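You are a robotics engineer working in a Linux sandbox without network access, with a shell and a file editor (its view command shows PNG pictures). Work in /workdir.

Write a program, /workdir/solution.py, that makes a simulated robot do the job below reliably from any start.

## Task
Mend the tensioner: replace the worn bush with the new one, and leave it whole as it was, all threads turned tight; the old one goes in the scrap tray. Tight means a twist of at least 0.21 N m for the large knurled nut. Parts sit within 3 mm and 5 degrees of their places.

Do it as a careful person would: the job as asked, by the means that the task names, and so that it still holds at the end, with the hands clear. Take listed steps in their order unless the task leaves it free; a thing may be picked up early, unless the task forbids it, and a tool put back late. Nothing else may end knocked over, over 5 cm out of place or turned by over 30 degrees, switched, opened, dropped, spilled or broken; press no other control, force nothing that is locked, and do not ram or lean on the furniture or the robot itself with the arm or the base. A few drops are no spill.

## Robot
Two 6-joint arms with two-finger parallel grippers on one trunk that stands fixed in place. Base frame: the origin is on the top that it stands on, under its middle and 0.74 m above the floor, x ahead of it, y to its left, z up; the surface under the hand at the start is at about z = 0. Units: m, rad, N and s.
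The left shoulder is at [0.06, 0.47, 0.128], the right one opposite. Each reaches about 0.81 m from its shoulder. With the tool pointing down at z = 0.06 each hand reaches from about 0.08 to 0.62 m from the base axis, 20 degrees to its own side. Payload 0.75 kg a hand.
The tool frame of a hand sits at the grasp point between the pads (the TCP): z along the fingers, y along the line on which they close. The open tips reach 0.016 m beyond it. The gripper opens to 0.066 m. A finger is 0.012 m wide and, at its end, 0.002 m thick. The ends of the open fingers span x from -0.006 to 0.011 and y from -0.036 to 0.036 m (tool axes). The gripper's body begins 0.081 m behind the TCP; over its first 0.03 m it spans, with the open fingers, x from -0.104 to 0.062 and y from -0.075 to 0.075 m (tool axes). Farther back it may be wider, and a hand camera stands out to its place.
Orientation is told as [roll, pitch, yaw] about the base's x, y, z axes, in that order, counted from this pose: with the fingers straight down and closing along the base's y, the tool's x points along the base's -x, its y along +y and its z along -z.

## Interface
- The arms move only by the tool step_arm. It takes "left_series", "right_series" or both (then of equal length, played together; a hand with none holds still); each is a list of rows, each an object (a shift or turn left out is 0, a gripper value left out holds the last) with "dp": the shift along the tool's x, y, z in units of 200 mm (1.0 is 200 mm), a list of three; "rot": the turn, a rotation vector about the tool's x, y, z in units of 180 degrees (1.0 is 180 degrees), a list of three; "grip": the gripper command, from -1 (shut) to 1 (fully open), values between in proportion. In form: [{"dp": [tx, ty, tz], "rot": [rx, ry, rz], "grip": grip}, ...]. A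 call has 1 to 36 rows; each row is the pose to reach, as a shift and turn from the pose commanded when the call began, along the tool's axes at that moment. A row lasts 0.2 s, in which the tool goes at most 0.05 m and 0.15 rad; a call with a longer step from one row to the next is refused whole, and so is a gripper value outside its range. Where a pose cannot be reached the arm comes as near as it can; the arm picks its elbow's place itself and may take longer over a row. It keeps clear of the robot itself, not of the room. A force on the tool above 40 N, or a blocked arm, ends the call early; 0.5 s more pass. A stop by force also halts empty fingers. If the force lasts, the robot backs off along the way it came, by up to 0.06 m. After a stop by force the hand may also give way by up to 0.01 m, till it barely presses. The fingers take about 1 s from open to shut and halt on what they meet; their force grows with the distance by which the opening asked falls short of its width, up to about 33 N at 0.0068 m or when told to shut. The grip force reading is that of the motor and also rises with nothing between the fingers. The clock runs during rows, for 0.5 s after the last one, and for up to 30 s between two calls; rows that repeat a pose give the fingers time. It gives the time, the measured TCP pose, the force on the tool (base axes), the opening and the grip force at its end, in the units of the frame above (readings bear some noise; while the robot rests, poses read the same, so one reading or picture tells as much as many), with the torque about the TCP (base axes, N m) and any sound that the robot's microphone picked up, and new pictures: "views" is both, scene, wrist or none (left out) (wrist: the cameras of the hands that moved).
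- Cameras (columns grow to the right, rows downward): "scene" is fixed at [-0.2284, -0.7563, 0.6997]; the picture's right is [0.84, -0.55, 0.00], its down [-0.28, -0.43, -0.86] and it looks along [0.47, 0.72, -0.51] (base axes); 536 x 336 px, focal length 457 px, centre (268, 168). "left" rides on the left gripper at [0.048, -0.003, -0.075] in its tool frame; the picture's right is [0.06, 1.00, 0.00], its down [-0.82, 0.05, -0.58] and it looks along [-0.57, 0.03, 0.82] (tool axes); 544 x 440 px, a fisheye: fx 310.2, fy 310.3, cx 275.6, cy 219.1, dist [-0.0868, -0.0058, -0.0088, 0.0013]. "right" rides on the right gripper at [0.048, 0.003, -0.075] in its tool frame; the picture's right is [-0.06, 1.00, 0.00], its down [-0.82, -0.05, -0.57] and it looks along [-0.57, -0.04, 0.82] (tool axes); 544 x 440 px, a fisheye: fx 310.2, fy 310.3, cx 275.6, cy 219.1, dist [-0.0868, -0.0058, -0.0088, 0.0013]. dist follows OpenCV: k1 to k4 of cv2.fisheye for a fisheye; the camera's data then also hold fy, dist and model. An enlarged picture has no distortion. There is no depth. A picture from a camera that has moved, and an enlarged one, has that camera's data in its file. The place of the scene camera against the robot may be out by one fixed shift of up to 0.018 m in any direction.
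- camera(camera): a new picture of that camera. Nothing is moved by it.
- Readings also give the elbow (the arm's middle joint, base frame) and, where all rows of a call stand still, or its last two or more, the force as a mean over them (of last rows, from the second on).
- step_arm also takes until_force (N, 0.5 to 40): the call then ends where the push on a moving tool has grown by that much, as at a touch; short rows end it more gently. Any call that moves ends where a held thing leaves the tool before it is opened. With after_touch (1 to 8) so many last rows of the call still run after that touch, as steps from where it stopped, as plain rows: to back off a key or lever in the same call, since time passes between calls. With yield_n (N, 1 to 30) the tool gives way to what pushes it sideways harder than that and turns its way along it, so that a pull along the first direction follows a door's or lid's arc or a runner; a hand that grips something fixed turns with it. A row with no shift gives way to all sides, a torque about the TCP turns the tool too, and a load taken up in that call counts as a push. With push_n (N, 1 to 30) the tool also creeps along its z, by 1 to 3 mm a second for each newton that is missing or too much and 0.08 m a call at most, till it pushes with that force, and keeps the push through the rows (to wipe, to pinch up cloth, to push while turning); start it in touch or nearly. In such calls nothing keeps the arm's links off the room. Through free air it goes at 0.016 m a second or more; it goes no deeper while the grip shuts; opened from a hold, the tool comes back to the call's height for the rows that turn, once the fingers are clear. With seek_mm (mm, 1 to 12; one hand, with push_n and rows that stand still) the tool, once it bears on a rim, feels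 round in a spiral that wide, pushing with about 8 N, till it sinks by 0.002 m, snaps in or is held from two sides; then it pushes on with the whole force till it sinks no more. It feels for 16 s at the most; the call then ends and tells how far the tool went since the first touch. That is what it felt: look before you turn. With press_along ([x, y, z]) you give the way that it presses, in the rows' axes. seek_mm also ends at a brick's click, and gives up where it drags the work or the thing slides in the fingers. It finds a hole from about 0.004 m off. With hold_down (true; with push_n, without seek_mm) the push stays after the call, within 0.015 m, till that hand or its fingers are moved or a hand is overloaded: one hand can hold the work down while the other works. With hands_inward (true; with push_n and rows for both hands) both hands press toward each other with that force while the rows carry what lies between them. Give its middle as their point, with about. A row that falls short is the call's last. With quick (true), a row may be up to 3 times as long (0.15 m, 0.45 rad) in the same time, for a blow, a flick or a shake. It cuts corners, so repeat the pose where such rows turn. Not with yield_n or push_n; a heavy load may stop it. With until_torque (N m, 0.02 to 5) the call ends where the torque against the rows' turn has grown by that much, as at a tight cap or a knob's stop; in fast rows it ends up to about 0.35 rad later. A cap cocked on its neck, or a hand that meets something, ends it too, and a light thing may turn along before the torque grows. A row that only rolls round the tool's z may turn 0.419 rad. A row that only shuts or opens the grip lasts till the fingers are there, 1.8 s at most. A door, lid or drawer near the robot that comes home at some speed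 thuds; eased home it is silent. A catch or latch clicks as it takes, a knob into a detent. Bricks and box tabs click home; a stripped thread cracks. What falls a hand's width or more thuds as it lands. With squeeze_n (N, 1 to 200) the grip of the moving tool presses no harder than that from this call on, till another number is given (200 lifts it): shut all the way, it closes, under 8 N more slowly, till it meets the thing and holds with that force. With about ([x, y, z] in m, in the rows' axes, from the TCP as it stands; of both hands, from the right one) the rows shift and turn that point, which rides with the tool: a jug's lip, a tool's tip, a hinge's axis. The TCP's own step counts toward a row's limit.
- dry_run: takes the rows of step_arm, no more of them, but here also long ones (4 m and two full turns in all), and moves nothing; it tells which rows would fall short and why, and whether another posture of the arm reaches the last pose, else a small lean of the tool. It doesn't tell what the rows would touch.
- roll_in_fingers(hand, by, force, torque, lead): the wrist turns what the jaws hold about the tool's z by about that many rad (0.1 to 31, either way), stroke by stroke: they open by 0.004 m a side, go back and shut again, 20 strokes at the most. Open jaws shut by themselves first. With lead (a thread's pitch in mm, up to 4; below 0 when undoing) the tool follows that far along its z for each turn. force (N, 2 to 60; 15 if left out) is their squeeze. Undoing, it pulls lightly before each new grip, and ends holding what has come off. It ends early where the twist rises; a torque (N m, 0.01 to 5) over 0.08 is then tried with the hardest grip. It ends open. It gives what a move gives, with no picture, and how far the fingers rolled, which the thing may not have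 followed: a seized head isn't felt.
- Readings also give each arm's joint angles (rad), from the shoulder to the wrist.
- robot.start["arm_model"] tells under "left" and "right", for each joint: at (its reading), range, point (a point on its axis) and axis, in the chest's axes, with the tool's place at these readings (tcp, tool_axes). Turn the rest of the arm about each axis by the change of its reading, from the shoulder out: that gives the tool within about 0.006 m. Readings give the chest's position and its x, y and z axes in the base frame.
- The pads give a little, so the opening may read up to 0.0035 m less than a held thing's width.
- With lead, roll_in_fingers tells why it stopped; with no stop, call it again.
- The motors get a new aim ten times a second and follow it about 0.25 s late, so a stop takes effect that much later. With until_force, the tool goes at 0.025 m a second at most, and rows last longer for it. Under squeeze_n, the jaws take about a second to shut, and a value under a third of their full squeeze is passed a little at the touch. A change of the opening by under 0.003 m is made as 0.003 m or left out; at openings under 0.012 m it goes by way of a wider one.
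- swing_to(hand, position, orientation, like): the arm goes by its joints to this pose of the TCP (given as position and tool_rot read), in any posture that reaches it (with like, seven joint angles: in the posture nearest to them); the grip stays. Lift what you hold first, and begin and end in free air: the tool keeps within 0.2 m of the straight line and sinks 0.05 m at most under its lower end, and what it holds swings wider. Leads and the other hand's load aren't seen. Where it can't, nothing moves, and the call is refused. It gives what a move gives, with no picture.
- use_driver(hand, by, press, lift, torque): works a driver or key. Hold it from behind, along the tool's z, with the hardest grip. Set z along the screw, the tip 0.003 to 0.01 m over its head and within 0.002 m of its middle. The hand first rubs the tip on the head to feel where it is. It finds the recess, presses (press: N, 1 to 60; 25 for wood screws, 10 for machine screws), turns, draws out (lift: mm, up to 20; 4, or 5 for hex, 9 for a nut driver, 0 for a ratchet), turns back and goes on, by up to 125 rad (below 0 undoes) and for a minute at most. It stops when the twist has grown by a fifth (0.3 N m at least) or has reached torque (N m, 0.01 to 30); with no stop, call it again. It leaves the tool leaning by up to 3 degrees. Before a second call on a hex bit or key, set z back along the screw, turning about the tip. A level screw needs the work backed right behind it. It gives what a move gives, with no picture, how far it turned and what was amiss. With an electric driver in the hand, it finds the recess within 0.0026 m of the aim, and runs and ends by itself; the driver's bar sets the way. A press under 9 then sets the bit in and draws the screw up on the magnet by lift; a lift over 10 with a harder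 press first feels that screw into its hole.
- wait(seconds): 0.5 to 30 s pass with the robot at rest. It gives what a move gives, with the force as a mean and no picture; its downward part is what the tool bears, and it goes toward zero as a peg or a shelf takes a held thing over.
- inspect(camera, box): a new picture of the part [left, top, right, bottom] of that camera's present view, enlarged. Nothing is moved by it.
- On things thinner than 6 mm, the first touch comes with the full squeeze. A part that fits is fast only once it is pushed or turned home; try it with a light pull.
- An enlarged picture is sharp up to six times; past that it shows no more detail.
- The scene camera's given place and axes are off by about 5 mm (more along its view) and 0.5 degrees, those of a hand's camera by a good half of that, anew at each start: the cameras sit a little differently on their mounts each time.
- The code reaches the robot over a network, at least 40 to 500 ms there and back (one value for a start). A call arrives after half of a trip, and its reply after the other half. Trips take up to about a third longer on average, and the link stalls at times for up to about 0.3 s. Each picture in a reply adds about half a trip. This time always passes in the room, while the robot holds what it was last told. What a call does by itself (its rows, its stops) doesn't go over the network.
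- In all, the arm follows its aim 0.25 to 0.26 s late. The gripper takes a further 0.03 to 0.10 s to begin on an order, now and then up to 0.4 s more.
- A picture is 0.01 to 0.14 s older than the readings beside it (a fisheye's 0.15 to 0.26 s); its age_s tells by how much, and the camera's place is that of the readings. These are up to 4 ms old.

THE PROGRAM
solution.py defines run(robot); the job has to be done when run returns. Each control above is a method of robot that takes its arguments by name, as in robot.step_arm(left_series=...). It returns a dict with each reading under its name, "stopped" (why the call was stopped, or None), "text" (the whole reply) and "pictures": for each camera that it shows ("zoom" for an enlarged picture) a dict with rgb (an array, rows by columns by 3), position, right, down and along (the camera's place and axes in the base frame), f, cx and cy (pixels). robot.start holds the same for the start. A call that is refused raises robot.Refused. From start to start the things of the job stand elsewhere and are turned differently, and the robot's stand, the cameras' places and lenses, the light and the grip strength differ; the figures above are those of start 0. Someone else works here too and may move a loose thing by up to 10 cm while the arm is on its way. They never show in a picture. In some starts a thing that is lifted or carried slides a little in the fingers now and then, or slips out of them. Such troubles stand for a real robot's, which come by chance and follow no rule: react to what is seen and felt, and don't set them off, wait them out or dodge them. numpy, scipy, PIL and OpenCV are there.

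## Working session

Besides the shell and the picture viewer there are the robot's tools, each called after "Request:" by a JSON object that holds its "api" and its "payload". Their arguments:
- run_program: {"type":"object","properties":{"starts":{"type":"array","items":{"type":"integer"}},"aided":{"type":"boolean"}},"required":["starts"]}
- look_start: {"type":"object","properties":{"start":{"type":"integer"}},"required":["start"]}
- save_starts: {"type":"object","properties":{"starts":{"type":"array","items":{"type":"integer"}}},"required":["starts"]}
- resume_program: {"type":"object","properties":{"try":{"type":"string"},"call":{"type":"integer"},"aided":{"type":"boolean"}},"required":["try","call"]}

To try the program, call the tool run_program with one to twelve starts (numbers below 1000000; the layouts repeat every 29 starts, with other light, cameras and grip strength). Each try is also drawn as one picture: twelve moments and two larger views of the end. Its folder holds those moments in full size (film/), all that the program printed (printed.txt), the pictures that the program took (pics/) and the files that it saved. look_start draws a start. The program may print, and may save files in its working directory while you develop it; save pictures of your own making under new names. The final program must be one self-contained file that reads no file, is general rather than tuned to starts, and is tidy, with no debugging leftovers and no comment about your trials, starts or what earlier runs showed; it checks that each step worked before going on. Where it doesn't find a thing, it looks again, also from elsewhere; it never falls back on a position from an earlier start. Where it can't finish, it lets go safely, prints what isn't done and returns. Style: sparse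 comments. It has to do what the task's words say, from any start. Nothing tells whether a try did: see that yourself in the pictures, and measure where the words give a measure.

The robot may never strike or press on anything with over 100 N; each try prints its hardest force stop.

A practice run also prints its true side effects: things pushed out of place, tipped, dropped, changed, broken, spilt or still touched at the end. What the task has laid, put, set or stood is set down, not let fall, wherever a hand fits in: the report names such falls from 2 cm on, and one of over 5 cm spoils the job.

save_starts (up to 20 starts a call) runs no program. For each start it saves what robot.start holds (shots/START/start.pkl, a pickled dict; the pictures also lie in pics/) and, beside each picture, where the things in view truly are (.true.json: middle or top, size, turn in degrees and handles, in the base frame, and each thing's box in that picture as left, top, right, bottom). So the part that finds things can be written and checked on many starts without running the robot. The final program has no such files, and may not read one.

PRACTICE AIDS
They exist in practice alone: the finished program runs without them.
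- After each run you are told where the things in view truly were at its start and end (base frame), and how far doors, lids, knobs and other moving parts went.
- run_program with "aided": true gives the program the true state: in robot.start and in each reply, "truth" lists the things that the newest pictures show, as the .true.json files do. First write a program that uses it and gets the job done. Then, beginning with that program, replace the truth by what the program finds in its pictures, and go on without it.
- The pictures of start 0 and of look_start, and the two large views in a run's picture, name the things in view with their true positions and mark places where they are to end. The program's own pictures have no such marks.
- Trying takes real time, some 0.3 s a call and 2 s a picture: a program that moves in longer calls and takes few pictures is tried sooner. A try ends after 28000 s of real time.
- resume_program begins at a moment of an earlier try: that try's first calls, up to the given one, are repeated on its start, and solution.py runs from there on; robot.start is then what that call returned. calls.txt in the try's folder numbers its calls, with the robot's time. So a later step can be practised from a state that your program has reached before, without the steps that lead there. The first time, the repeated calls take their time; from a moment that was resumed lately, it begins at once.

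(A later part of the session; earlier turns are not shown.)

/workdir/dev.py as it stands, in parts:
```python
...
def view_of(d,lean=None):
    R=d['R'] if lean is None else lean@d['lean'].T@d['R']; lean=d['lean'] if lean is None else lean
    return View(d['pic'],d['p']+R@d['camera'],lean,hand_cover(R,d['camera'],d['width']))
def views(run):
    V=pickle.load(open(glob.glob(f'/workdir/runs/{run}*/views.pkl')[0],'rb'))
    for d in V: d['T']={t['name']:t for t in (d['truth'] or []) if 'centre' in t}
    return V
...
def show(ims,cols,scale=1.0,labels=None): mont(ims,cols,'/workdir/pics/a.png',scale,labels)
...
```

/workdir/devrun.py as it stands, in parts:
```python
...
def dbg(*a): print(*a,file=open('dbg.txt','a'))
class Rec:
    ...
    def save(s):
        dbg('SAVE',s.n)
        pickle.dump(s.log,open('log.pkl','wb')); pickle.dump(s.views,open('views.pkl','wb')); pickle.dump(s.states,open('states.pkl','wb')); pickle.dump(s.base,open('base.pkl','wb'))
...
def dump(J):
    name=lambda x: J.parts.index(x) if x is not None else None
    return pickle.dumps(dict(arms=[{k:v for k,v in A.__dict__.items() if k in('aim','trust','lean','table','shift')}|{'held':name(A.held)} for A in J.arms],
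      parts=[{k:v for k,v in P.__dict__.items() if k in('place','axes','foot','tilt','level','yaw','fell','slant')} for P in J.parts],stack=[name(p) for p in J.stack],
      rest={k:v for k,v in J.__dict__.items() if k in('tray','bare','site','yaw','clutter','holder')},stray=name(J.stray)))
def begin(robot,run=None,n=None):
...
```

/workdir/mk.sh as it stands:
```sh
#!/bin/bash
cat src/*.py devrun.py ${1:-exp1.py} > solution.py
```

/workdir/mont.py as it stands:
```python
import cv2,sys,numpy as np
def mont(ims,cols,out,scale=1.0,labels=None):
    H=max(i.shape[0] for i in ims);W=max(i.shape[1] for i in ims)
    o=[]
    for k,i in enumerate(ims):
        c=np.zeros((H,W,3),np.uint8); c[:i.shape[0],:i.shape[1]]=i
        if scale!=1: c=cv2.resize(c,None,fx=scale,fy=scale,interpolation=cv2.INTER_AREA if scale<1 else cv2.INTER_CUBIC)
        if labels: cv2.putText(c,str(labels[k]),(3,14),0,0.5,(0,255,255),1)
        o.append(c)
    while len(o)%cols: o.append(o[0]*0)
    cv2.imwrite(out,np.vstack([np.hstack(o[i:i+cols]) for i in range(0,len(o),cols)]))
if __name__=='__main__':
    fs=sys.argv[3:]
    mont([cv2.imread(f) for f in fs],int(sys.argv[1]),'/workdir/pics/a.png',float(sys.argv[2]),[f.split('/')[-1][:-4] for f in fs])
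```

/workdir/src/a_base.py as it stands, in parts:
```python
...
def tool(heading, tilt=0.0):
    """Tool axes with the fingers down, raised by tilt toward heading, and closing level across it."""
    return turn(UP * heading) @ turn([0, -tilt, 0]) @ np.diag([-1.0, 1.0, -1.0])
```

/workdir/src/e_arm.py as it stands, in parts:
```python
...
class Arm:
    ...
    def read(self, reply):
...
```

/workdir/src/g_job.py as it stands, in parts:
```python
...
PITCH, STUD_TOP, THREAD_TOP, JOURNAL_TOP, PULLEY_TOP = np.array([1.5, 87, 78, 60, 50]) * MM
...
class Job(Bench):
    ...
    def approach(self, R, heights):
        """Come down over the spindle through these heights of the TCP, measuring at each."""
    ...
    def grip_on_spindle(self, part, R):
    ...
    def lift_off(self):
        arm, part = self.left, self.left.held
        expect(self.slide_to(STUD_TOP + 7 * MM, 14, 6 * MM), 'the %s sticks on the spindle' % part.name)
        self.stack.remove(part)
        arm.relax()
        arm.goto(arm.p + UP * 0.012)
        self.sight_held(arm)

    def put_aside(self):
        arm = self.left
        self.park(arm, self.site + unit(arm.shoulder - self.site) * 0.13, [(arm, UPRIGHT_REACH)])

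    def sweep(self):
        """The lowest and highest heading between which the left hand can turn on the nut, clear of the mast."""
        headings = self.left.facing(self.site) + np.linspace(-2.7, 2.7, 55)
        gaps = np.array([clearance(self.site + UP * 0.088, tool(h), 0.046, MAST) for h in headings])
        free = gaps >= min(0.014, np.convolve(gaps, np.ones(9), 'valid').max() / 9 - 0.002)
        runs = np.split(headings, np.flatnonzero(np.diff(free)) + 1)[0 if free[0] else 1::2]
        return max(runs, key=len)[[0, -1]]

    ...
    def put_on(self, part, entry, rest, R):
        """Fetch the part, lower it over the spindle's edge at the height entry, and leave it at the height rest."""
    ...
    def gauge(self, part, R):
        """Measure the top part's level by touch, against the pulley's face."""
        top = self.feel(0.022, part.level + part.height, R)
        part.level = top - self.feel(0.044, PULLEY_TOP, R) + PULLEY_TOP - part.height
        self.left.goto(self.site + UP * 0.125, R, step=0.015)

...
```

Request:
{"api": "run_program", "payload": {"starts": [1003,1004,1005,1006,1007,1008,1009,1010]}}

```text
start 1003: the program ran to its end; ended at 889 s after 561 calls; force stops 0; side effects: jockey worn was dropped, not set down; picture: runs/038_start1003/film.png
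truly, at the start (base frame, m): jockey pulley middle [0.21, 0.04, 0.037], turned -90.0 degrees; new bush middle [0.193, -0.093, 0.017], turned 25.0 degrees; steel end collar middle [0.21, 0.04, 0.065], turned -90.0 degrees; large knurled nut middle [0.21, 0.04, 0.077], turned -90.0 degrees; worn bush middle [0.21, 0.04, 0.043], turned -90.0 degrees; scrap tray top [0.328, -0.223, 0.004], turned -102.0 degrees; scrap tray middle [0.328, -0.223, 0.015], turned -102.0 degrees; leaflet middle [0.56, 0.002, 0.133], turned -93.0 degrees
truly, at the end (base frame, m): jockey pulley middle [0.21, 0.04, 0.037], turned -109.0 degrees; new bush middle [0.21, 0.04, 0.043], turned 21.0 degrees; steel end collar middle [0.21, 0.04, 0.065], turned 10.0 degrees; large knurled nut middle [-0.045, 0.126, 0.016], turned 178.0 degrees; worn bush middle [0.195, 0.115, 0.014], turned -71.0 degrees; scrap tray top [0.328, -0.223, 0.004], turned -102.0 degrees; scrap tray middle [0.328, -0.223, 0.015], turned -102.0 degrees; bronze billet middle [0.61, -0.46, 0.031], turned -90.0 degrees; axle grease tin middle [0.6, 0.51, 0.035], turned -5.0 degrees
# 110 the collar slipped out of the fingers
# 249 the worn bush slipped out of the fingers
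# 291 the right arm did not get where it was sent
# 295 the right arm did not get where it was sent
# 299 the right arm did not get where it was sent
# 303 the right arm did not get where it was sent
# 307 the right arm did not get where it was sent
Could not scrap bush: the right arm did not get where it was sent.
# 524 the nut slipped out of the fingers
# 548 the left arm did not get where it was sent
# 552 the left arm did not get where it was sent
# 556 the left arm did not get where it was sent
# 560 the left arm did not get where it was sent
Could not fit nut: the left arm did not get where it was sent.
Not done: scrap bush, fit nut.

start 1004: the program ran to its end; ended at 349 s after 242 calls; force stops 0; side effects: jockey worn was dropped, not set down; picture: runs/038_start1004/film.png
truly, at the start (base frame, m): jockey pulley middle [0.26, 0.09, 0.037], turned -90.0 degrees; new bush middle [0.171, 0.081, 0.017], turned 155.0 degrees; steel end collar middle [0.26, 0.09, 0.065], turned -90.0 degrees; large knurled nut middle [0.26, 0.09, 0.077], turned -90.0 degrees; worn bush middle [0.26, 0.09, 0.043], turned -90.0 degrees; scrap tray top [0.325, -0.154, 0.004], turned -92.0 degrees; scrap tray middle [0.325, -0.154, 0.015], turned -92.0 degrees; leaflet middle [0.571, 0.076, 0.133], turned -79.0 degrees
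truly, at the end (base frame, m): jockey pulley middle [0.26, 0.091, 0.037], turned -91.0 degrees; new bush middle [0.171, 0.081, 0.017], turned 155.0 degrees; steel end collar middle [0.269, 0.266, 0.005], turned -78.0 degrees; large knurled nut middle [0.199, 0.201, 0.007], turned 118.0 degrees; worn bush middle [0.243, 0.254, 0.021], turned -11.0 degrees; scrap tray top [0.325, -0.154, 0.004], turned -92.0 degrees; scrap tray middle [0.325, -0.154, 0.015], turned -92.0 degrees; leaflet middle [0.571, 0.076, 0.133], turned -79.0 degrees
# 105 the collar slipped out of the fingers
# 166 the worn bush slipped out of the fingers
# 215 the right arm did not get where it was sent
# 219 the right arm did not get where it was sent
# 223 the right arm did not get where it was sent
# 227 the right arm did not get where it was sent
# 231 the right arm did not get where it was sent
Could not scrap bush: the right arm did not get where it was sent.
# 232 a move of the right arm was refused: row 1 steps farther than a row can; nothing moved
# 233 a move of the right arm was refused: row 1 steps farther than a row can; nothing moved
# 234 a move of the right arm was refused: row 1 steps farther than a row can; nothing moved
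# 235 a move of the right arm was refused: row 1 steps farther than a row can; nothing moved
# 236 a move of the right arm was refused: row 1 steps farther than a row can; nothing moved
Could not fit bush: a move of the right arm was refused: row 1 steps farther than a row can; nothing moved.
# 236 a move of the right arm was refused: row 1 steps farther than a row can; nothing moved
Not done: scrap bush, fit bush, fit collar, fit nut.

start 1005: the program ran to its end; ended at 393 s after 267 calls; force stops 0; side effects: none; picture: runs/038_start1005/film.png
truly, at the start (base frame, m): jockey pulley middle [0.26, 0.09, 0.037], turned -90.0 degrees; new bush middle [0.341, 0.122, 0.017], turned -171.0 degrees; steel end collar middle [0.26, 0.09, 0.065], turned -90.0 degrees; large knurled nut middle [0.26, 0.09, 0.077], turned -90.0 degrees; worn bush middle [0.26, 0.09, 0.043], turned -90.0 degrees; scrap tray top [0.34, -0.149, 0.004], turned -121.0 degrees; scrap tray middle [0.34, -0.149, 0.015], turned -121.0 degrees; leaflet middle [0.584, 0.048, 0.133], turned -88.0 degrees
truly, at the end (base frame, m): jockey pulley middle [0.26, 0.09, 0.037], turned -90.0 degrees; new bush middle [0.341, 0.122, 0.017], turned -171.0 degrees; steel end collar middle [0.206, 0.111, 0.005], turned -93.0 degrees; large knurled nut middle [0.198, 0.209, 0.007], turned 117.0 degrees; worn bush middle [0.26, 0.09, 0.065], turned -88.0 degrees; scrap tray top [0.34, -0.149, 0.004], turned -121.0 degrees; scrap tray middle [0.34, -0.149, 0.015], turned -121.0 degrees
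# 114 the collar slipped out of the fingers
# 179 the worn bush slipped out of the fingers
# 240 the right arm did not get where it was sent
# 244 the right arm did not get where it was sent
# 248 the right arm did not get where it was sent
# 252 the right arm did not get where it was sent
# 256 the right arm did not get where it was sent
Could not scrap bush: the right arm did not get where it was sent.
# 257 a move of the right arm was refused: row 1 steps farther than a row can; nothing moved
# 258 a move of the right arm was refused: row 1 steps farther than a row can; nothing moved
# 259 a move of the right arm was refused: row 1 steps farther than a row can; nothing moved
# 260 a move of the right arm was refused: row 1 steps farther than a row can; nothing moved
# 261 a move of the right arm was refused: row 1 steps farther than a row can; nothing moved
Could not fit bush: a move of the right arm was refused: row 1 steps farther than a row can; nothing moved.
# 261 a move of the right arm was refused: row 1 steps farther than a row can; nothing moved
Not done: scrap bush, fit bush, fit collar, fit nut.

start 1006: the program ran to its end; ended at 4070 s after 2215 calls; force stops 1, the hardest at 47 N; side effects: none; picture: runs/038_start1006/film.png
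truly, at the start (base frame, m): jockey pulley middle [0.16, 0.09, 0.037], turned -90.0 degrees; new bush middle [0.275, 0.074, 0.017], turned 26.0 degrees; steel end collar middle [0.16, 0.09, 0.065], turned -90.0 degrees; large knurled nut middle [0.16, 0.09, 0.077], turned -90.0 degrees; worn bush middle [0.16, 0.09, 0.043], turned -90.0 degrees; scrap tray top [0.168, -0.119, 0.004], turned -93.0 degrees; leaflet middle [0.426, 0.08, 0.133], turned -86.0 degrees; scrap tray middle [0.168, -0.119, 0.015], turned -93.0 degrees; axle grease tin middle [0.55, 0.56, 0.035], turned -5.0 degrees
truly, at the end (base frame, m): jockey pulley middle [0.16, 0.09, 0.037], turned -89.0 degrees; new bush middle [0.16, 0.09, 0.043], turned 58.0 degrees; steel end collar middle [0.16, 0.089, 0.065], turned 14.0 degrees; large knurled nut middle [0.16, 0.091, 0.077], turned -166.0 degrees; worn bush middle [0.119, 0.007, 0.014], turned -10.0 degrees; scrap tray top [0.185, -0.049, 0.004], turned -63.0 degrees; leaflet middle [0.426, 0.08, 0.133], turned -86.0 degrees; scrap tray middle [0.185, -0.049, 0.015], turned -63.0 degrees; axle grease tin middle [0.55, 0.56, 0.035], turned -5.0 degrees
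# 73 the nut slipped out of the fingers
# 99 the collar slipped out of the fingers
# 202 the worn bush slipped out of the fingers
# 356 could not pick up the worn bush
# 503 could not pick up the worn bush
# 663 could not pick up the worn bush
# 821 could not pick up the worn bush
Could not scrap bush: could not pick up the worn bush.
# 838 the new bush slipped out of the fingers
# 957 the new bush slipped out of the fingers
# 1061 the new bush slipped out of the fingers
# 1446 the nut does not come tight
# 1634 the nut does not come tight
# 1830 the nut does not come tight
# 2024 the nut does not come tight
# 2213 the nut does not come tight
Could not fit nut: the nut does not come tight.
Not done: scrap bush, fit nut.

start 1007: the program ran to its end; ended at 1974 s after 1118 calls; force stops 0; side effects: none; picture: runs/038_start1007/film.png
truly, at the start (base frame, m): jockey pulley middle [0.26, 0.04, 0.037], turned -90.0 degrees; new bush middle [0.373, -0.011, 0.017], turned 19.0 degrees; steel end collar middle [0.26, 0.04, 0.065], turned -90.0 degrees; large knurled nut middle [0.26, 0.04, 0.077], turned -90.0 degrees; worn bush middle [0.26, 0.04, 0.043], turned -90.0 degrees; scrap tray top [0.223, -0.259, 0.004], turned -53.0 degrees; leaflet middle [0.556, -0.049, 0.133], turned -104.0 degrees; scrap tray middle [0.223, -0.259, 0.015], turned -53.0 degrees
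truly, at the end (base frame, m): jockey pulley middle [0.26, 0.04, 0.037], turned -91.0 degrees; new bush middle [0.26, 0.04, 0.043], turned -47.0 degrees; steel end collar middle [0.26, 0.04, 0.065], turned -103.0 degrees; large knurled nut middle [0.26, 0.04, 0.077], turned 66.0 degrees; worn bush middle [0.223, -0.256, 0.021], turned 164.0 degrees; scrap tray top [0.223, -0.259, 0.004], turned -53.0 degrees; scrap tray middle [0.223, -0.259, 0.015], turned -53.0 degrees; leaflet middle [0.556, -0.049, 0.133], turned -104.0 degrees
# 76 the nut slipped out of the fingers
# 472 could not pick up the nut
# 533 the worn bush slipped out of the fingers
# 678 the new bush slipped out of the fingers
The bush is replaced and the nut is tight.

start 1008: the program ran to its end; ended at 1151 s after 969 calls; force stops 0; side effects: none; picture: runs/038_start1008/film.png
truly, at the start (base frame, m): jockey pulley middle [0.26, 0.09, 0.037], turned -90.0 degrees; new bush middle [0.159, 0.009, 0.017], turned 75.0 degrees; steel end collar middle [0.26, 0.09, 0.065], turned -90.0 degrees; large knurled nut middle [0.26, 0.09, 0.077], turned -90.0 degrees; worn bush middle [0.26, 0.09, 0.043], turned -90.0 degrees; scrap tray top [0.28, -0.209, 0.004], turned -126.0 degrees; leaflet middle [0.497, 0.194, 0.133], turned -78.0 degrees; scrap tray middle [0.28, -0.209, 0.015], turned -126.0 degrees
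truly, at the end (base frame, m): jockey pulley middle [0.259, 0.089, 0.037], turned -91.0 degrees; new bush middle [0.082, 0.02, 0.014], turned 112.0 degrees; steel end collar middle [0.123, 0.228, 0.005], turned -104.0 degrees; large knurled nut middle [0.2, 0.204, 0.007], turned 117.0 degrees; worn bush middle [0.269, -0.227, 0.018], turned 102.0 degrees; scrap tray top [0.28, -0.209, 0.004], turned -126.0 degrees; scrap tray middle [0.28, -0.209, 0.015], turned -126.0 degrees; leaflet middle [0.497, 0.194, 0.133], turned -78.0 degrees
# 145 the new bush slipped out of the fingers
# 251 the worn bush slipped out of the fingers
# 429 could not pick up the new bush
# 567 could not pick up the new bush
# 697 could not pick up the new bush
# 830 could not pick up the new bush
# 966 could not pick up the new bush
Could not fit bush: could not pick up the new bush.
Not done: fit bush, fit collar, fit nut.

start 1009: the program ran to its end; ended at 1647 s after 1600 calls; force stops 2, the hardest at 52 N; side effects: none; picture: runs/038_start1009/film.png
truly, at the start (base frame, m): jockey pulley middle [0.21, 0.04, 0.037], turned -90.0 degrees; new bush middle [0.264, -0.072, 0.017], turned -10.0 degrees; steel end collar middle [0.21, 0.04, 0.065], turned -90.0 degrees; large knurled nut middle [0.21, 0.04, 0.077], turned -90.0 degrees; worn bush middle [0.21, 0.04, 0.043], turned -90.0 degrees; scrap tray top [0.074, -0.158, 0.004], turned -67.0 degrees; leaflet middle [0.478, -0.073, 0.133], turned -99.0 degrees; scrap tray middle [0.074, -0.158, 0.015], turned -67.0 degrees
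truly, at the end (base frame, m): jockey pulley middle [0.21, 0.039, 0.037], turned -90.0 degrees; new bush middle [0.19, -0.233, 0.014], turned 59.0 degrees; steel end collar middle [0.142, 0.145, 0.005], turned -93.0 degrees; large knurled nut middle [0.19, 0.209, 0.007], turned 142.0 degrees; worn bush middle [0.074, -0.145, 0.018], turned -5.0 degrees; scrap tray top [0.074, -0.158, 0.004], turned -67.0 degrees; leaflet middle [0.478, -0.073, 0.133], turned -99.0 degrees; scrap tray middle [0.074, -0.158, 0.015], turned -67.0 degrees
# 77 the nut slipped out of the fingers
# 217 the worn bush slipped out of the fingers
# 299 the new bush slipped out of the fingers
# 628 could not pick up the new bush
# 953 could not pick up the new bush
# 1276 could not pick up the new bush
# 1598 could not pick up the new bush
Could not fit bush: could not pick up the new bush.
Not done: fit bush, fit collar, fit nut.

start 1010: the program ran to its end; ended at 426 s after 375 calls; force stops 0; side effects: none; picture: runs/038_start1010/film.png
truly, at the start (base frame, m): jockey pulley middle [0.06, 0.09, 0.037], turned -90.0 degrees; new bush middle [0.13, -0.027, 0.017], turned -111.0 degrees; steel end collar middle [0.06, 0.09, 0.065], turned -90.0 degrees; large knurled nut middle [0.06, 0.09, 0.077], turned -90.0 degrees; worn bush middle [0.06, 0.09, 0.043], turned -90.0 degrees; scrap tray top [0.115, -0.177, 0.004], turned -72.0 degrees; leaflet middle [0.399, 0.038, 0.133], turned -89.0 degrees; axle grease tin middle [0.45, 0.56, 0.035], turned -5.0 degrees; scrap tray middle [0.115, -0.177, 0.015], turned -72.0 degrees
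truly, at the end (base frame, m): jockey pulley middle [0.06, 0.09, 0.037], turned -90.0 degrees; new bush middle [0.13, -0.027, 0.017], turned -111.0 degrees; steel end collar middle [0.131, 0.146, 0.005], turned -23.0 degrees; large knurled nut middle [0.064, 0.217, 0.007], turned 123.0 degrees; worn bush middle [0.06, 0.09, 0.043], turned -90.0 degrees; scrap tray top [0.115, -0.177, 0.004], turned -72.0 degrees; bronze billet middle [0.46, -0.41, 0.031], turned -90.0 degrees; scrap tray middle [0.115, -0.177, 0.015], turned -72.0 degrees; leaflet middle [0.399, 0.038, 0.133], turned -89.0 degrees
# 347 the collar slipped out of the fingers
# 358 no room beside the pulley
# 362 no room beside the pulley
# 366 no room beside the pulley
# 370 no room beside the pulley
# 374 no room beside the pulley
Could not take out bush: no room beside the pulley.
Not done: take out bush, scrap bush, fit bush, fit collar, fit nut.
```

```bash
cd /workdir
cat > L.sh <<'E'
#!/bin/bash
# L.sh run from-pattern nlines
sed -n "/$2/,\$p" runs/$1/dbg.txt | grep -v -E '^   [PT] |^    s' | sed 's/(left hand)//; s/(right hand)//; s/; the commanded pose is now the measured one//' | cut -c1-${4:-135} | head -${3:-30}
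E
chmod +x L.sh; ./L.sh 038_start1003 'FAILED 249' 18; echo; ./L.sh 038_start1004 'FAILED 166' 24; echo; ./L.sh 038_start1005 'FAILED 179' 26
```

```text
## FAILED 249 the worn bush slipped out of the fingers
  sight v40 worn bush False [198.46 146.28   2.72]  slant 0 yaw 0 0.27
  sight v42 worn bush False [200.46 144.28   2.72]  slant 0 yaw 0 0.26
  sight v44 worn bush False [206.46 142.28   2.72]  slant 0 yaw 0 0.21
  sight v46 worn bush False [208.46 138.28   2.72]  slant 0 yaw 0 0.25
  sight v48 worn bush False [214.46 140.28   2.72]  slant 0 yaw 0 0.22
  sight v50 worn bush False [-218.4    57.6     2.72]  slant 0 yaw 0 0.33
  sight v51 worn bush False [-220.4    11.6     2.72]  slant 0 yaw 0 0.26
  sight v52 worn bush False [-244.4    11.6     2.72]  slant 0 yaw 0 0.31
  sight v54 worn bush False [197.6  129.6    2.72]  slant 0 yaw 0 0.26
  sight v55 worn bush False [-256.4  -104.4     2.72]  slant 0 yaw 0 0.26
 goto True [-3.22  4.39 -1.75] l #282 t493 p[316.8  54.4 298.2] w66.1 F[ 0.   1.  -0.5] T[0.18 0.06 0.01]
  sight v57 worn bush False [-206.4  -110.4     2.72]  slant 0 yaw 0 0.27
  sight v58 worn bush False [-168.4   -92.4     2.72]  slant 0 yaw 0 0.20
  sight v59 worn bush True [-138.4    21.6     2.72] [ 10.13 -11.65   1.07] slant 78 yaw -82 0.54
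## found worn bush [-128.27    9.95    3.79] 78.0
===== scrap_bush call 286 t 492.9
 goto False [174.6  -15.71  57.31] r #291 t510 p[ 46.   -3.8 201. ] w54.0 F[ 0.3 -9.2 -3.3] T[-0.24  0.    0.01]

## FAILED 166 the worn bush slipped out of the fingers
 goto True [0.58 0.18 1.91] r #175 t250 p[246.1 -17.8 111.9] w66.1 F[ 3.   7.5 -5.1] T[-0.15  0.06 -0.09]
 goto True [-2.34 -1.28  0.07] r #176 t252 p[221.6 -13.9 181. ] w66.1 F[ 0.5  1.  -7.6] T[ 0.18 -0.12 -0.04]
  sight v24 worn bush False [241.62 260.03   0.4 ]  slant 0 yaw 0 0.31
  sight v26 worn bush True [233.62 254.03   0.4 ] [-1.48 15.59  1.23] slant 78 yaw 117 0.36
## found worn bush [232.14 269.62   1.63] 78.0
===== scrap_bush call 184 t 266.3
  sight v27 worn bush False [232.14 269.62   0.4 ]  slant 78 yaw 117 0.15
  sight v29 worn bush False [243.74 259.22   0.4 ]  slant 78 yaw 117 0.22
  sight v31 worn bush False [243.74 263.22   0.4 ]  slant 78 yaw 117 0.22
  sight v33 worn bush False [239.74 259.22   0.4 ]  slant 78 yaw 117 0.31
  sight v35 worn bush False [247.74 255.22   0.4 ]  slant 78 yaw 117 0.24
  sight v37 worn bush False [245.74 249.22   0.4 ]  slant 78 yaw 117 0.24
  sight v39 worn bush False [249.74 251.22   0.4 ]  slant 78 yaw 117 0.22
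  sight v41 worn bush False [-186.4   -2.4    0.4]  slant 78 yaw 117 0.28
  sight v42 worn bush True [-188.4   43.6    0.4] [5.24 6.85 7.9 ] slant 0 yaw 120 0.39
## found worn bush [-183.16   50.45    8.3 ] 0.0
## no pick worn bush
 goto False [212.43 -14.72  67.13] r #215 t331 p[ 29.3  35.7 208.7] w53.9 F[ 0.1 -8.7 -2.1] T[-0.18 -0.03 -0.01]
## FAILED 215 the right arm did not get where it was sent
 goto False [212.3  -13.97  67.02] r #219 t334 p[ 29.2  36.4 208.6] w53.9 F[ 0.6 -7.5 -1.7] T[-0.13  0.01 -0.04]
## FAILED 219 the right arm did not get where it was sent
 goto False [212.31 -13.91  67.01] r #223 t338 p[ 29.2  36.5 208.6] w53.9 F[ 0.7 -6.2 -0.9] T[-0.14 -0.01 -0.02]
## FAILED 223 the right arm did not get where it was sent

## FAILED 179 the worn bush slipped out of the fingers
 goto True [ 0.3   1.41 -1.59] r #185 t265 p[254.8  63.3  54.9] w66.0 F[ 3.5  8.3 -6.6] T[-0.23  0.06 -0.1 ]
 goto True [ 0.6  -0.37  2.35] r #188 t269 p[239.4 -19.  113.9] w66.0 F[ 2.4  7.  -5.3] T[-0.13  0.02 -0.07]
 goto True [-1.31 -1.98  0.66] r #189 t270 p[221.4 -16.2 183.2] w66.0 F[-0.2  0.6 -7. ] T[ 0.22 -0.12  0.04]
  sight v24 worn bush False [289.36  57.65   1.95]  slant 0 yaw 0 0.31
  sight v25 worn bush False [301.36 -98.35   1.95]  slant 0 yaw 0 0.24
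  sight v27 worn bush False [301.36  95.65   1.95]  slant 0 yaw 0 0.33
  sight v28 worn bush True [301.36 -94.35   1.95] [ 11.67 -15.88   1.17] slant 78 yaw -75 0.38
## found worn bush [ 313.03 -110.24    3.12] 78.0
===== scrap_bush call 199 t 286.7
  sight v29 worn bush True [ 313.03 -110.24    1.95] [-8.99  7.48  0.84] slant 78 yaw 149 0.35
## no pick worn bush
  sight v30 worn bush False [ 304.03 -102.75    1.95]  slant 78 yaw 149 0.34
  sight v33 worn bush True [265.63 142.85   1.95] [-3.75  5.79  2.24] slant 78 yaw -127 0.49
## found worn bush [261.88 148.64   4.2 ] 78.0
## no pick worn bush
  sight v34 worn bush False [261.88 148.64   1.95]  slant 78 yaw -127 0.17
  sight v36 worn bush False [255.48  50.24   1.95]  slant 78 yaw -127 0.26
  sight v38 worn bush False [285.48  56.24   1.95]  slant 78 yaw -127 0.29
  sight v39 worn bush False [301.48 -97.76   1.95]  slant 78 yaw -127 0.24
  sight v42 worn bush False [247.48  52.24   1.95]  slant 78 yaw -127 0.28
  sight v46 worn bush True [-196.4    31.6     1.95] [ 9.57 11.97 10.08] slant 0 yaw -127 0.42
## found worn bush [-186.83   43.57   12.03] 0.0
## no pick worn bush
 goto False [220.46 -13.2   69.88] r #240 t374 p[ 33.5  30.6 213. ] w54.1 F[  1.1 -11.5  -4.4] T[-0.1  -0.09 -0.01]
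## FAILED 240 the right arm did not get where it was sent
```

```bash
cd /workdir; grep -E 'lane|^##|sweep' runs/038_start1010/dbg.txt | cut -c1-120 | head -12; echo; ./L.sh 038_start1006 '===== fit_nut' 200 175 | grep -E 'roll[0-9]|twist|close|FAIL|held' | sed 's/stopped in row/row/; s/the torque grew by the amount asked//' | cut -c1-120 | head -42 | tail -30
```

```text
  sweep 1.0
## DROP collar at [ 54.36  72.   115.36]
## FAILED 347 the collar slipped out of the fingers
## found collar [125.52 137.67   2.3 ] 0.0
 lane 43 gap -7
## FAILED 358 no room beside the pulley
 lane 43 gap -7
## FAILED 362 no room beside the pulley
 lane 43 gap -7
## FAILED 366 no room beside the pulley
 lane 43 gap -7
## FAILED 370 no room beside the pulley

 close nut True l #1334 t2012 p[165.   93.9  81. ] w31.0 F[-2.7  9.1 -0.1] T[-0.26 -0.11  0.  ]
 roll5.40 None l #1336 t2017 p[163.3  93.4  79.9] w31.0 F[-1.2 -0.1  6.8] T[0.06 0.03 0.06] lag-13
 close nut True l #1342 t2028 p[164.9  94.6  80. ] w31.0 F[ 0.3 -0.8  3.7] T[-0.04  0.12  0.04]
 roll5.31 None l #1344 t2032 p[163.1  93.5  77.8] w31.0 F[-1.2  2.6  4.8] T[-0.04  0.13  0.08] lag-11
 close nut True l #1349 t2041 p[165.1  94.1  78.9] w31.0 F[ 1.8 -8.2 -0.5] T[-0.03 -0.05  0.  ]
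 roll3.40 None l #1351 t2052 p[164.3  92.6  77.7] w31.0 F[-1.3 -2.1  4.8] T[0. 0. 0.] lag-13
 close nut True l #1357 t2061 p[165.2  94.8  79.1] w31.0 F[ 1.2 -6.6 -0.4] T[0.18 0.   0.  ]
 roll3.40 None l #1359 t2071 p[164.2  91.9  78. ] w31.0 F[ 0.  -2.7  4.3] T[ 0.01 -0.11  0.05] lag0
 close nut True l #1366 t2081 p[164.7  94.8  78.8] w31.0 F[ 1.7 -5.4 -0.7] T[ 0.02 -0.11 -0.03]
 roll3.40 None l #1368 t2092 p[163.7  92.2  78.2] w31.0 F[ 2.2 -9.   8.4] T[0.29 0.07 0.02] lag-2
 close nut True l #1374 t2100 p[164.5  95.   79. ] w31.0 F[ 2.3 -8.6  0.3] T[ 0.29  0.02 -0.04]
 roll3.40 None l #1376 t2111 p[164.2  92.3  78.6] w31.0 F[ 1.1 -3.   4. ] T[-0.01  0.01  0.09] lag-5
 close nut True l #1381 t2118 p[164.9  94.6  78.9] w31.0 F[-0.2  3.1  1.8] T[0.21 0.14 0.07]
 roll3.40 None l #1383 t2127 p[164.3  91.9  78.5] w31.0 F[ 0.  -1.5  3.7] T[-0.21 -0.17  0.02] lag-3
 close nut True l #1388 t2134 p[165.2  94.8  79.3] w31.0 F[ 1.4 -7.7 -0.2] T[0.01 0.1  0.08]
 roll3.40 None l #1390 t2143 p[164.   92.2  78.6] w31.0 F[-0.4 -4.1  2.2] T[-0.11 -0.05 -0.06] lag-2
 close nut True l #1397 t2153 p[164.6  93.4  77.8] w31.0 F[-2.1  5.1  0.1] T[0.   0.07 0.06]
 roll3.40 None l #1399 t2163 p[164.5  93.1  76.9] w31.0 F[-0.8  0.9  3.3] T[-0.24 -0.03  0.08] lag-10
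 close nut True l #1405 t2171 p[165.1  94.4  78.5] w31.0 F[-2.5  8.3  0.4] T[-0.27 -0.14  0.01]
 roll3.40 None l #1407 t2181 p[164.5  92.6  77.2] w31.0 F[ 1.4 -5.3  4.4] T[ 0.08 -0.03  0.02] lag-1
 close nut True l #1412 t2188 p[165.4  95.1  79.1] w31.0 F[ 1.3 -6.8 -0.2] T[-0.15  0.04  0.01]
 roll3.40 None l #1414 t2199 p[164.   91.7  78.5] w31.0 F[-0.9 -1.3  2.3] T[-0.3   0.04  0.04] lag-11
 close nut True l #1420 t2207 p[165.1  95.5  78.8] w31.0 F[ 2.1 -8.6 -0.1] T[-0.02  0.08  0.02]
 roll3.40 None l #1422 t2217 p[163.9  91.6  78.2] w31.0 F[ 0.8 -4.8  3.2] T[-0.2   0.04  0.05] lag-14
 close nut True l #1427 t2224 p[164.7  93.8  78.7] w31.0 F[-0.9  2.9 -0.8] T[-0.17 -0.1  -0.04]
 roll3.40 None l #1429 t2236 p[164.6  93.   78.3] w31.0 F[ 0.2 -2.7  6.2] T[ 0.07 -0.03  0.05] lag-7
 close nut True l #1434 t2244 p[164.9  94.5  78.6] w31.0 F[ 1.7 -9.6  0. ] T[0.12 0.13 0.06]
 roll3.40 None l #1436 t2253 p[164.4  92.6  77.9] w31.0 F[ 0.  -2.3  3.7] T[-0.13 -0.15  0.03] lag-6
 close nut True l #1441 t2260 p[165.4  95.   78.7] w31.0 F[ 1.3 -6.7 -0.4] T[-0.12  0.09  0.01]
 roll3.40 None l #1443 t2269 p[164.   91.6  78. ] w31.0 F[-0.2 -2.7  1.9] T[-0.29  0.01  0.05] lag-7
```

```bash
cd /workdir; sed -n '/===== fit_nut/,$p' runs/038_start1006/dbg.txt | grep -v -E '^   [PT] ' | cut -c1-125 | head -34; python3 - <<'E'
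import pickle
L=pickle.load(open('/workdir/runs/038_start1006/log.pkl','rb'))
print([(i,x[2]['heard']) for i,x in enumerate(L) if x[2].get('heard')])
E
grep -E '^##|=====' runs/038_start1006/dbg.txt | head -8 | cut -c1-100; for s in 1003 1007; do sed -n '/===== fit_nut/,$p' runs/038_start$s/dbg.txt | grep -E 'twist|gauge' ; done
```

```text
===== fit_nut call 1258 t 1902.4
  sweep 5.4
  sight v262 nut True [ 85.96 220.55   0.94] [-2.51  0.5  -0.09] slant 0 yaw -0 0.68
  sight v263 nut True [ 83.44 221.05   0.85] [-2.78  0.78 -0.04] slant 0 yaw -0 0.50
  sight v264 nut True [ 80.67 221.83   0.81] [-0.85 -0.1  -0.67] slant 0 yaw -0 0.54
 close nut True l #1269 t1916 p[ 80.1 220.7  19.4] w31.0 F[ 0.3 -6.6 -0.7] T[ 0.27 -0.03 -0.03]
  held [ 1.47 -0.08 19.05] [ 0.06  0.42 -0.  ] []
 goto True [ 0.11  2.39 -1.66] l #1272 t1919 p[ 80.2 223.3 123.3] w31.0 F[ 0.3 -1.  -5.9] T[-0.26 -0.05 -0.02]
  held [ 1.2   0.15 18.89] [ 0.06  0.71 -0.  ] []
  held [ 1.29  0.08 18.87] [-0.01  0.7   0.  ] []
    s-3 f-0 [ 0.28  0.81 -3.06] foot85.9 [-0.4  0.5  2.4] 0.01
    s-3 f-0 [ 0.13  0.48 -6.07] foot82.9 [ 0.2 -1.5  2.2] 0.03
    s-3 f-0 [ 0.2   1.03 -8.47] foot80.5 [ 0.5 -1.6  2.3] 0.03
    s-4 f-0 [-0.04 -0.13 -2.87] foot77.7 [ 0.3 -1.8  2.3] -0.01
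    s-4 f-0 [-0.13 -0.05 -6.02] foot74.5 [ 0.3 -0.4  3.4] 0.02
    s-2 f-0 [ 0.07  0.27 -7.32] foot73.2 [ 2.  -2.8  2.7] 0.02
  sweep 5.4
 close nut True l #1299 t1951 p[164.7  94.7  86.2] w31.0 F[-0.4  2.2  4.2] T[-0.09  0.09 -0.02]
    s-1 f0 [-0.1  -0.09  0.09] foot78.1 [0.3 2.2 7.7] 0.01
 roll5.40 None l #1301 t1956 p[164.4  93.4  84.9] w31.0 F[-1.1  3.8  2.4] T[-0.29  0.01  0.06] lag-6
 roll-5.39 None l #1304 t1962 p[164.7  93.2  85.5] w48.0 F[ 0.6 -1.8 -0.9] T[0.13 0.12 0.03] lag3
 close nut True l #1308 t1967 p[165.4  94.7  86.2] w31.0 F[ 2.6 -7.9  0.3] T[0.19 0.13 0.05]
    s-1 f0 [-0.03  0.02 -0.01] foot76.7 [-1.2  6.3  4.3] 0.03
 roll5.40 None l #1310 t1972 p[163.8  93.9  85.1] w31.0 F[-0.3 -1.1  5.8] T[-0.17  0.02  0.07] lag-12
 roll-5.39 None l #1313 t1978 p[163.9  94.2  85.7] w48.0 F[-0.1  1.4 -1.2] T[-0.12 -0.07 -0.01] lag8
 close nut True l #1316 t1981 p[165.1  94.6  83.9] w31.0 F[ 2.2 -9.2 -0.7] T[ 0.28  0.02 -0.07]
    s-1 f0 [ 0.12 -0.28  0.19] foot75.6 [-1.1  5.2  7.6] 0.0
 roll5.40 None l #1318 t1987 p[163.9  93.7  81.4] w30.7 F[-1.   3.5  2.3] T[-0.26 -0.02  0.04] lag-5
 roll-5.39 None l #1321 t1993 p[163.5  93.8  81.6] w47.8 F[ 0.5 -2.8  1.4] T[0.25 0.11 0.05] lag4
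 close nut True l #1325 t1997 p[165.1  94.2  84.1] w31.0 F[ 0.8 -4.9  0.1] T[0.03 0.07 0.06]
    s-1 f0 [ 0.12 -0.   -0.19] foot74.0 [ 2.  -4.8 10.6] -0.03
 roll5.40 None l #1327 t2002 p[163.8  93.3  82.2] w31.0 F[-0.4 -0.5  4.9] T[0.   0.07 0.09] lag-13
 roll-5.39 None l #1330 t2008 p[163.5  92.8  82.5] w48.0 F[ 0.3 -1.1  0. ] T[0.15 0.1  0.01] lag4
 close nut True l #1334 t2012 p[165.   93.9  81. ] w31.0 F[-2.7  9.1 -0.1] T[-0.26 -0.11  0.  ]
[(72, 'thud'), (201, 'thud'), (1061, 'thud')]
===== look_round call 0 t 0.0
===== take_off_nut call 9 t 16.7
## DROP nut at [-58.49 121.96 110.76]
## FAILED 73 the nut slipped out of the fingers
## found nut [ 85.96 220.55   0.43] 0.0
===== take_off_collar call 79 t 141.7
## DROP collar at [ -1.63  57.07 117.59]
## FAILED 99 the collar slipped out of the fingers
## twist 0.38
 gauge nut 69.8
```

```bash
cd /workdir; python3 - <<'E'
from dev import *
import re
ims=[];lab=[]
for r in ('038_start1006','034_start58','038_start1007','038_start1009'):
    V=views(r); t=open(f'runs/{r}/dbg.txt').read()
    ids=[int(x) for x in re.findall(r'sight v(\d+) nut True',t)]
    for i in ids[-2:]:
        ims.append(cv2.resize(np.clip((view_of(V[i]).rgb[...,::-1]/255.)**0.55*300,0,255).astype('u1'),(330,330),interpolation=cv2.INTER_AREA)); lab.append(r[-4:]+' v%d'%i)
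show(ims,4,1.0,lab)
E
```

```text
(no output)
```

View /workdir/pics/a.png

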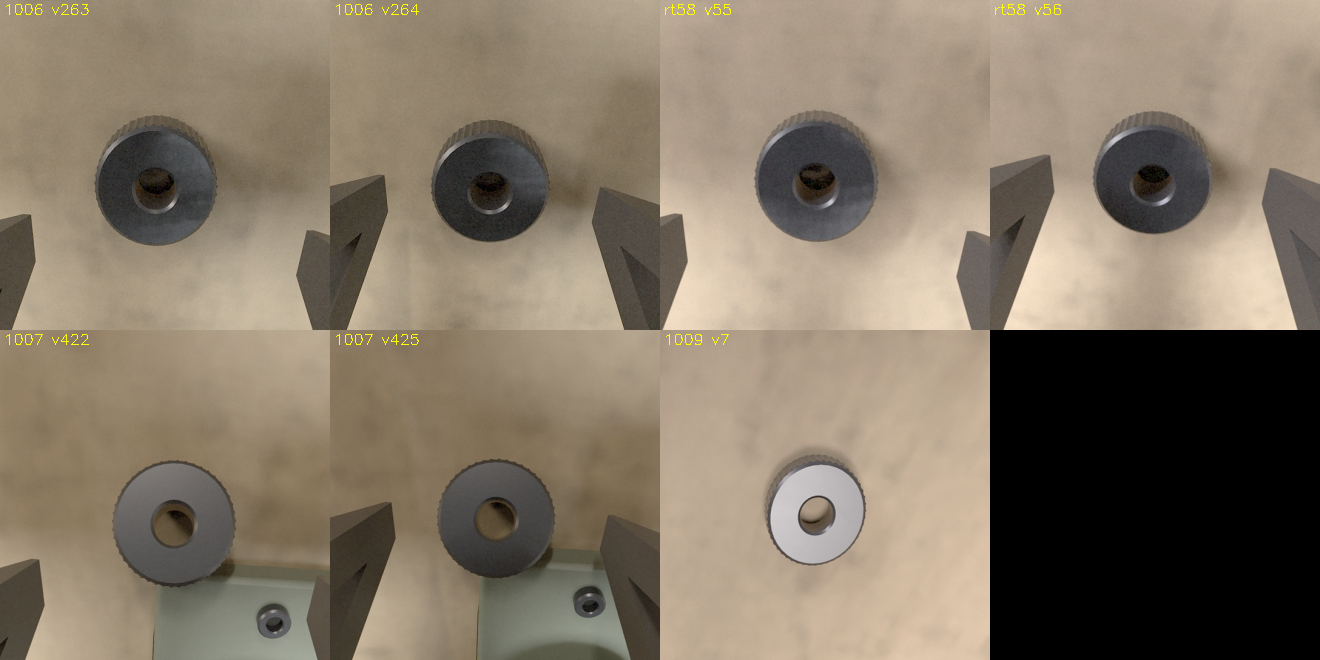

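```bash
cd /workdir; cat > solution.py <<'E'
def run(robot):
    r=robot.camera(camera='left')
    print([t for t in r['truth'] if 'nut' in t['name']])
E
```

```text
(no output)
```

Request:
{"api": "resume_program", "payload": {"try": "038_start1006", "call": 79, "aided": true}}

```text
start 1006: the program ran to its end; ended at 143 s after 1 calls; force stops 0; side effects: none; picture: runs/039_start1006/film.png
truly, at the start (base frame, m): jockey pulley middle [0.16, 0.09, 0.037], turned -90.0 degrees; new bush middle [0.275, 0.074, 0.017], turned 26.0 degrees; steel end collar middle [0.16, 0.09, 0.065], turned -90.0 degrees; large knurled nut middle [0.16, 0.09, 0.077], turned -90.0 degrees; worn bush middle [0.16, 0.09, 0.043], turned -90.0 degrees; scrap tray top [0.168, -0.119, 0.004], turned -93.0 degrees; leaflet middle [0.426, 0.08, 0.133], turned -86.0 degrees; scrap tray middle [0.168, -0.119, 0.015], turned -93.0 degrees; axle grease tin middle [0.55, 0.56, 0.035], turned -5.0 degrees
truly, at the end (base frame, m): 
[]
```

```bash
cd /workdir; cat > solution.py <<'E'
def run(robot):
    print([t for t in robot.start.get('truth',[]) if 'nut' in t['name']])
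    r=robot.step_arm(left_series=[{'dp':[0,0,-0.05]}],views='both')
    print([t for t in r['truth'] if 'nut' in t['name']])
E
```

```text
(no output)
```

Request:
{"api": "resume_program", "payload": {"try": "038_start1006", "call": 79, "aided": true}}

```text
start 1006: the program ran to its end; ended at 143 s after 1 calls; force stops 0; side effects: none; picture: runs/040_start1006/film.png
truly, at the start (base frame, m): jockey pulley middle [0.16, 0.09, 0.037], turned -90.0 degrees; new bush middle [0.275, 0.074, 0.017], turned 26.0 degrees; steel end collar middle [0.16, 0.09, 0.065], turned -90.0 degrees; large knurled nut middle [0.16, 0.09, 0.077], turned -90.0 degrees; worn bush middle [0.16, 0.09, 0.043], turned -90.0 degrees; scrap tray top [0.168, -0.119, 0.004], turned -93.0 degrees; leaflet middle [0.426, 0.08, 0.133], turned -86.0 degrees; scrap tray middle [0.168, -0.119, 0.015], turned -93.0 degrees; axle grease tin middle [0.55, 0.56, 0.035], turned -5.0 degrees
truly, at the end (base frame, m): 
[]
[]
```

```bash
cd /workdir; ls runs/040_start1006/pics | tail; cat runs/040_start1006/pics/*left.true.json 2>/dev/null | head -c 600; cat > solution.py <<'E'
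def run(robot):
    r=robot.step_arm(left_series=[{'dp':[0,0,0.1*i]} for i in range(1,4)],views='both')
    print(list(r['pictures']),[(t['name'],t.get('centre'),t.get('tilt')) for t in r['truth']])
    r=robot.inspect(camera='left',box=[150,100,400,350])
    print([(t['name'],t.get('centre'),t.get('tilt')) for t in r['truth']])
E
```

```text
101_zoom.json
101_zoom.png
102_left.json
102_left.png
102_scene.json
102_scene.png
```

Request:
{"api": "resume_program", "payload": {"try": "038_start1006", "call": 79, "aided": true}}

```text
start 1006: the program ran to its end; ended at 144 s after 2 calls; force stops 0; side effects: none; picture: runs/041_start1006/film.png
truly, at the start (base frame, m): jockey pulley middle [0.16, 0.09, 0.037], turned -90.0 degrees; new bush middle [0.275, 0.074, 0.017], turned 26.0 degrees; steel end collar middle [0.16, 0.09, 0.065], turned -90.0 degrees; large knurled nut middle [0.16, 0.09, 0.077], turned -90.0 degrees; worn bush middle [0.16, 0.09, 0.043], turned -90.0 degrees; scrap tray top [0.168, -0.119, 0.004], turned -93.0 degrees; leaflet middle [0.426, 0.08, 0.133], turned -86.0 degrees; scrap tray middle [0.168, -0.119, 0.015], turned -93.0 degrees; axle grease tin middle [0.55, 0.56, 0.035], turned -5.0 degrees
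truly, at the end (base frame, m): 
['scene', 'left'] []
[]
```

View /workdir/runs/041_start1006/pics/102_scene.png

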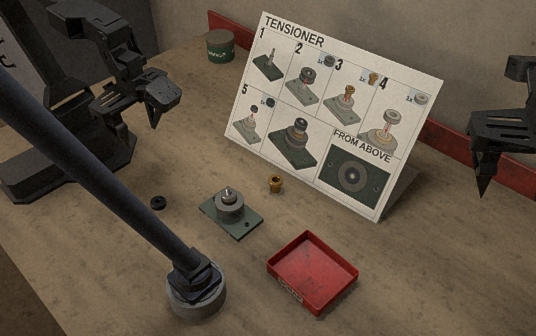

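```bash
cd /workdir; ls runs/041_start1006/pics | paste -s | cut -c1-600; cat runs/041_start1006/calls.txt | tail -4
```

```text
101_zoom.json	101_zoom.png	102_left.json	102_left.png	102_scene.json	102_scene.png	103_zoom.json	103_zoom.png
78 141.8 s camera
79 142.2 s inspect
80 143.5 s step_arm
81 143.8 s inspect
```

```bash
cd /workdir; cat > exp1.py <<'E'
import traceback
def run(robot):
  J=begin(robot,'038_start1006',79)
  try:
    arm,nut,(low,high)=J.left,J.nut,J.sweep()
    for h in (high,high-1.3,high-2.6):
        R=tool(h); J.put_on(nut,STUD_TOP,THREAD_TOP,R); J.gauge(nut,R); print('level %.1f'%(nut.level*1e3))
        J.approach(R,(0.125,0.112)); J.grip_on_spindle(nut,R); J.lift_off(); J.put_aside()
    RB.states[RB.n]=dump(J); print(RB.n)
  except Exception as e: dbg(traceback.format_exc()); print(repr(e))
  finally: RB.save()
E
./mk.sh
```

```text
(no output)
```

Request:
{"api": "resume_program", "payload": {"try": "038_start1006", "call": 79}}

```text
start 1006: the program ran to its end; ended at 415 s after 241 calls; force stops 1, the hardest at 42 N; side effects: none; picture: runs/042_start1006/film.png
truly, at the start (base frame, m): jockey pulley middle [0.16, 0.09, 0.037], turned -90.0 degrees; new bush middle [0.275, 0.074, 0.017], turned 26.0 degrees; steel end collar middle [0.16, 0.09, 0.065], turned -90.0 degrees; large knurled nut middle [0.16, 0.09, 0.077], turned -90.0 degrees; worn bush middle [0.16, 0.09, 0.043], turned -90.0 degrees; scrap tray top [0.168, -0.119, 0.004], turned -93.0 degrees; leaflet middle [0.426, 0.08, 0.133], turned -86.0 degrees; scrap tray middle [0.168, -0.119, 0.015], turned -93.0 degrees; axle grease tin middle [0.55, 0.56, 0.035], turned -5.0 degrees
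truly, at the end (base frame, m): 
level 69.5
level 69.7
level 69.5
241
```

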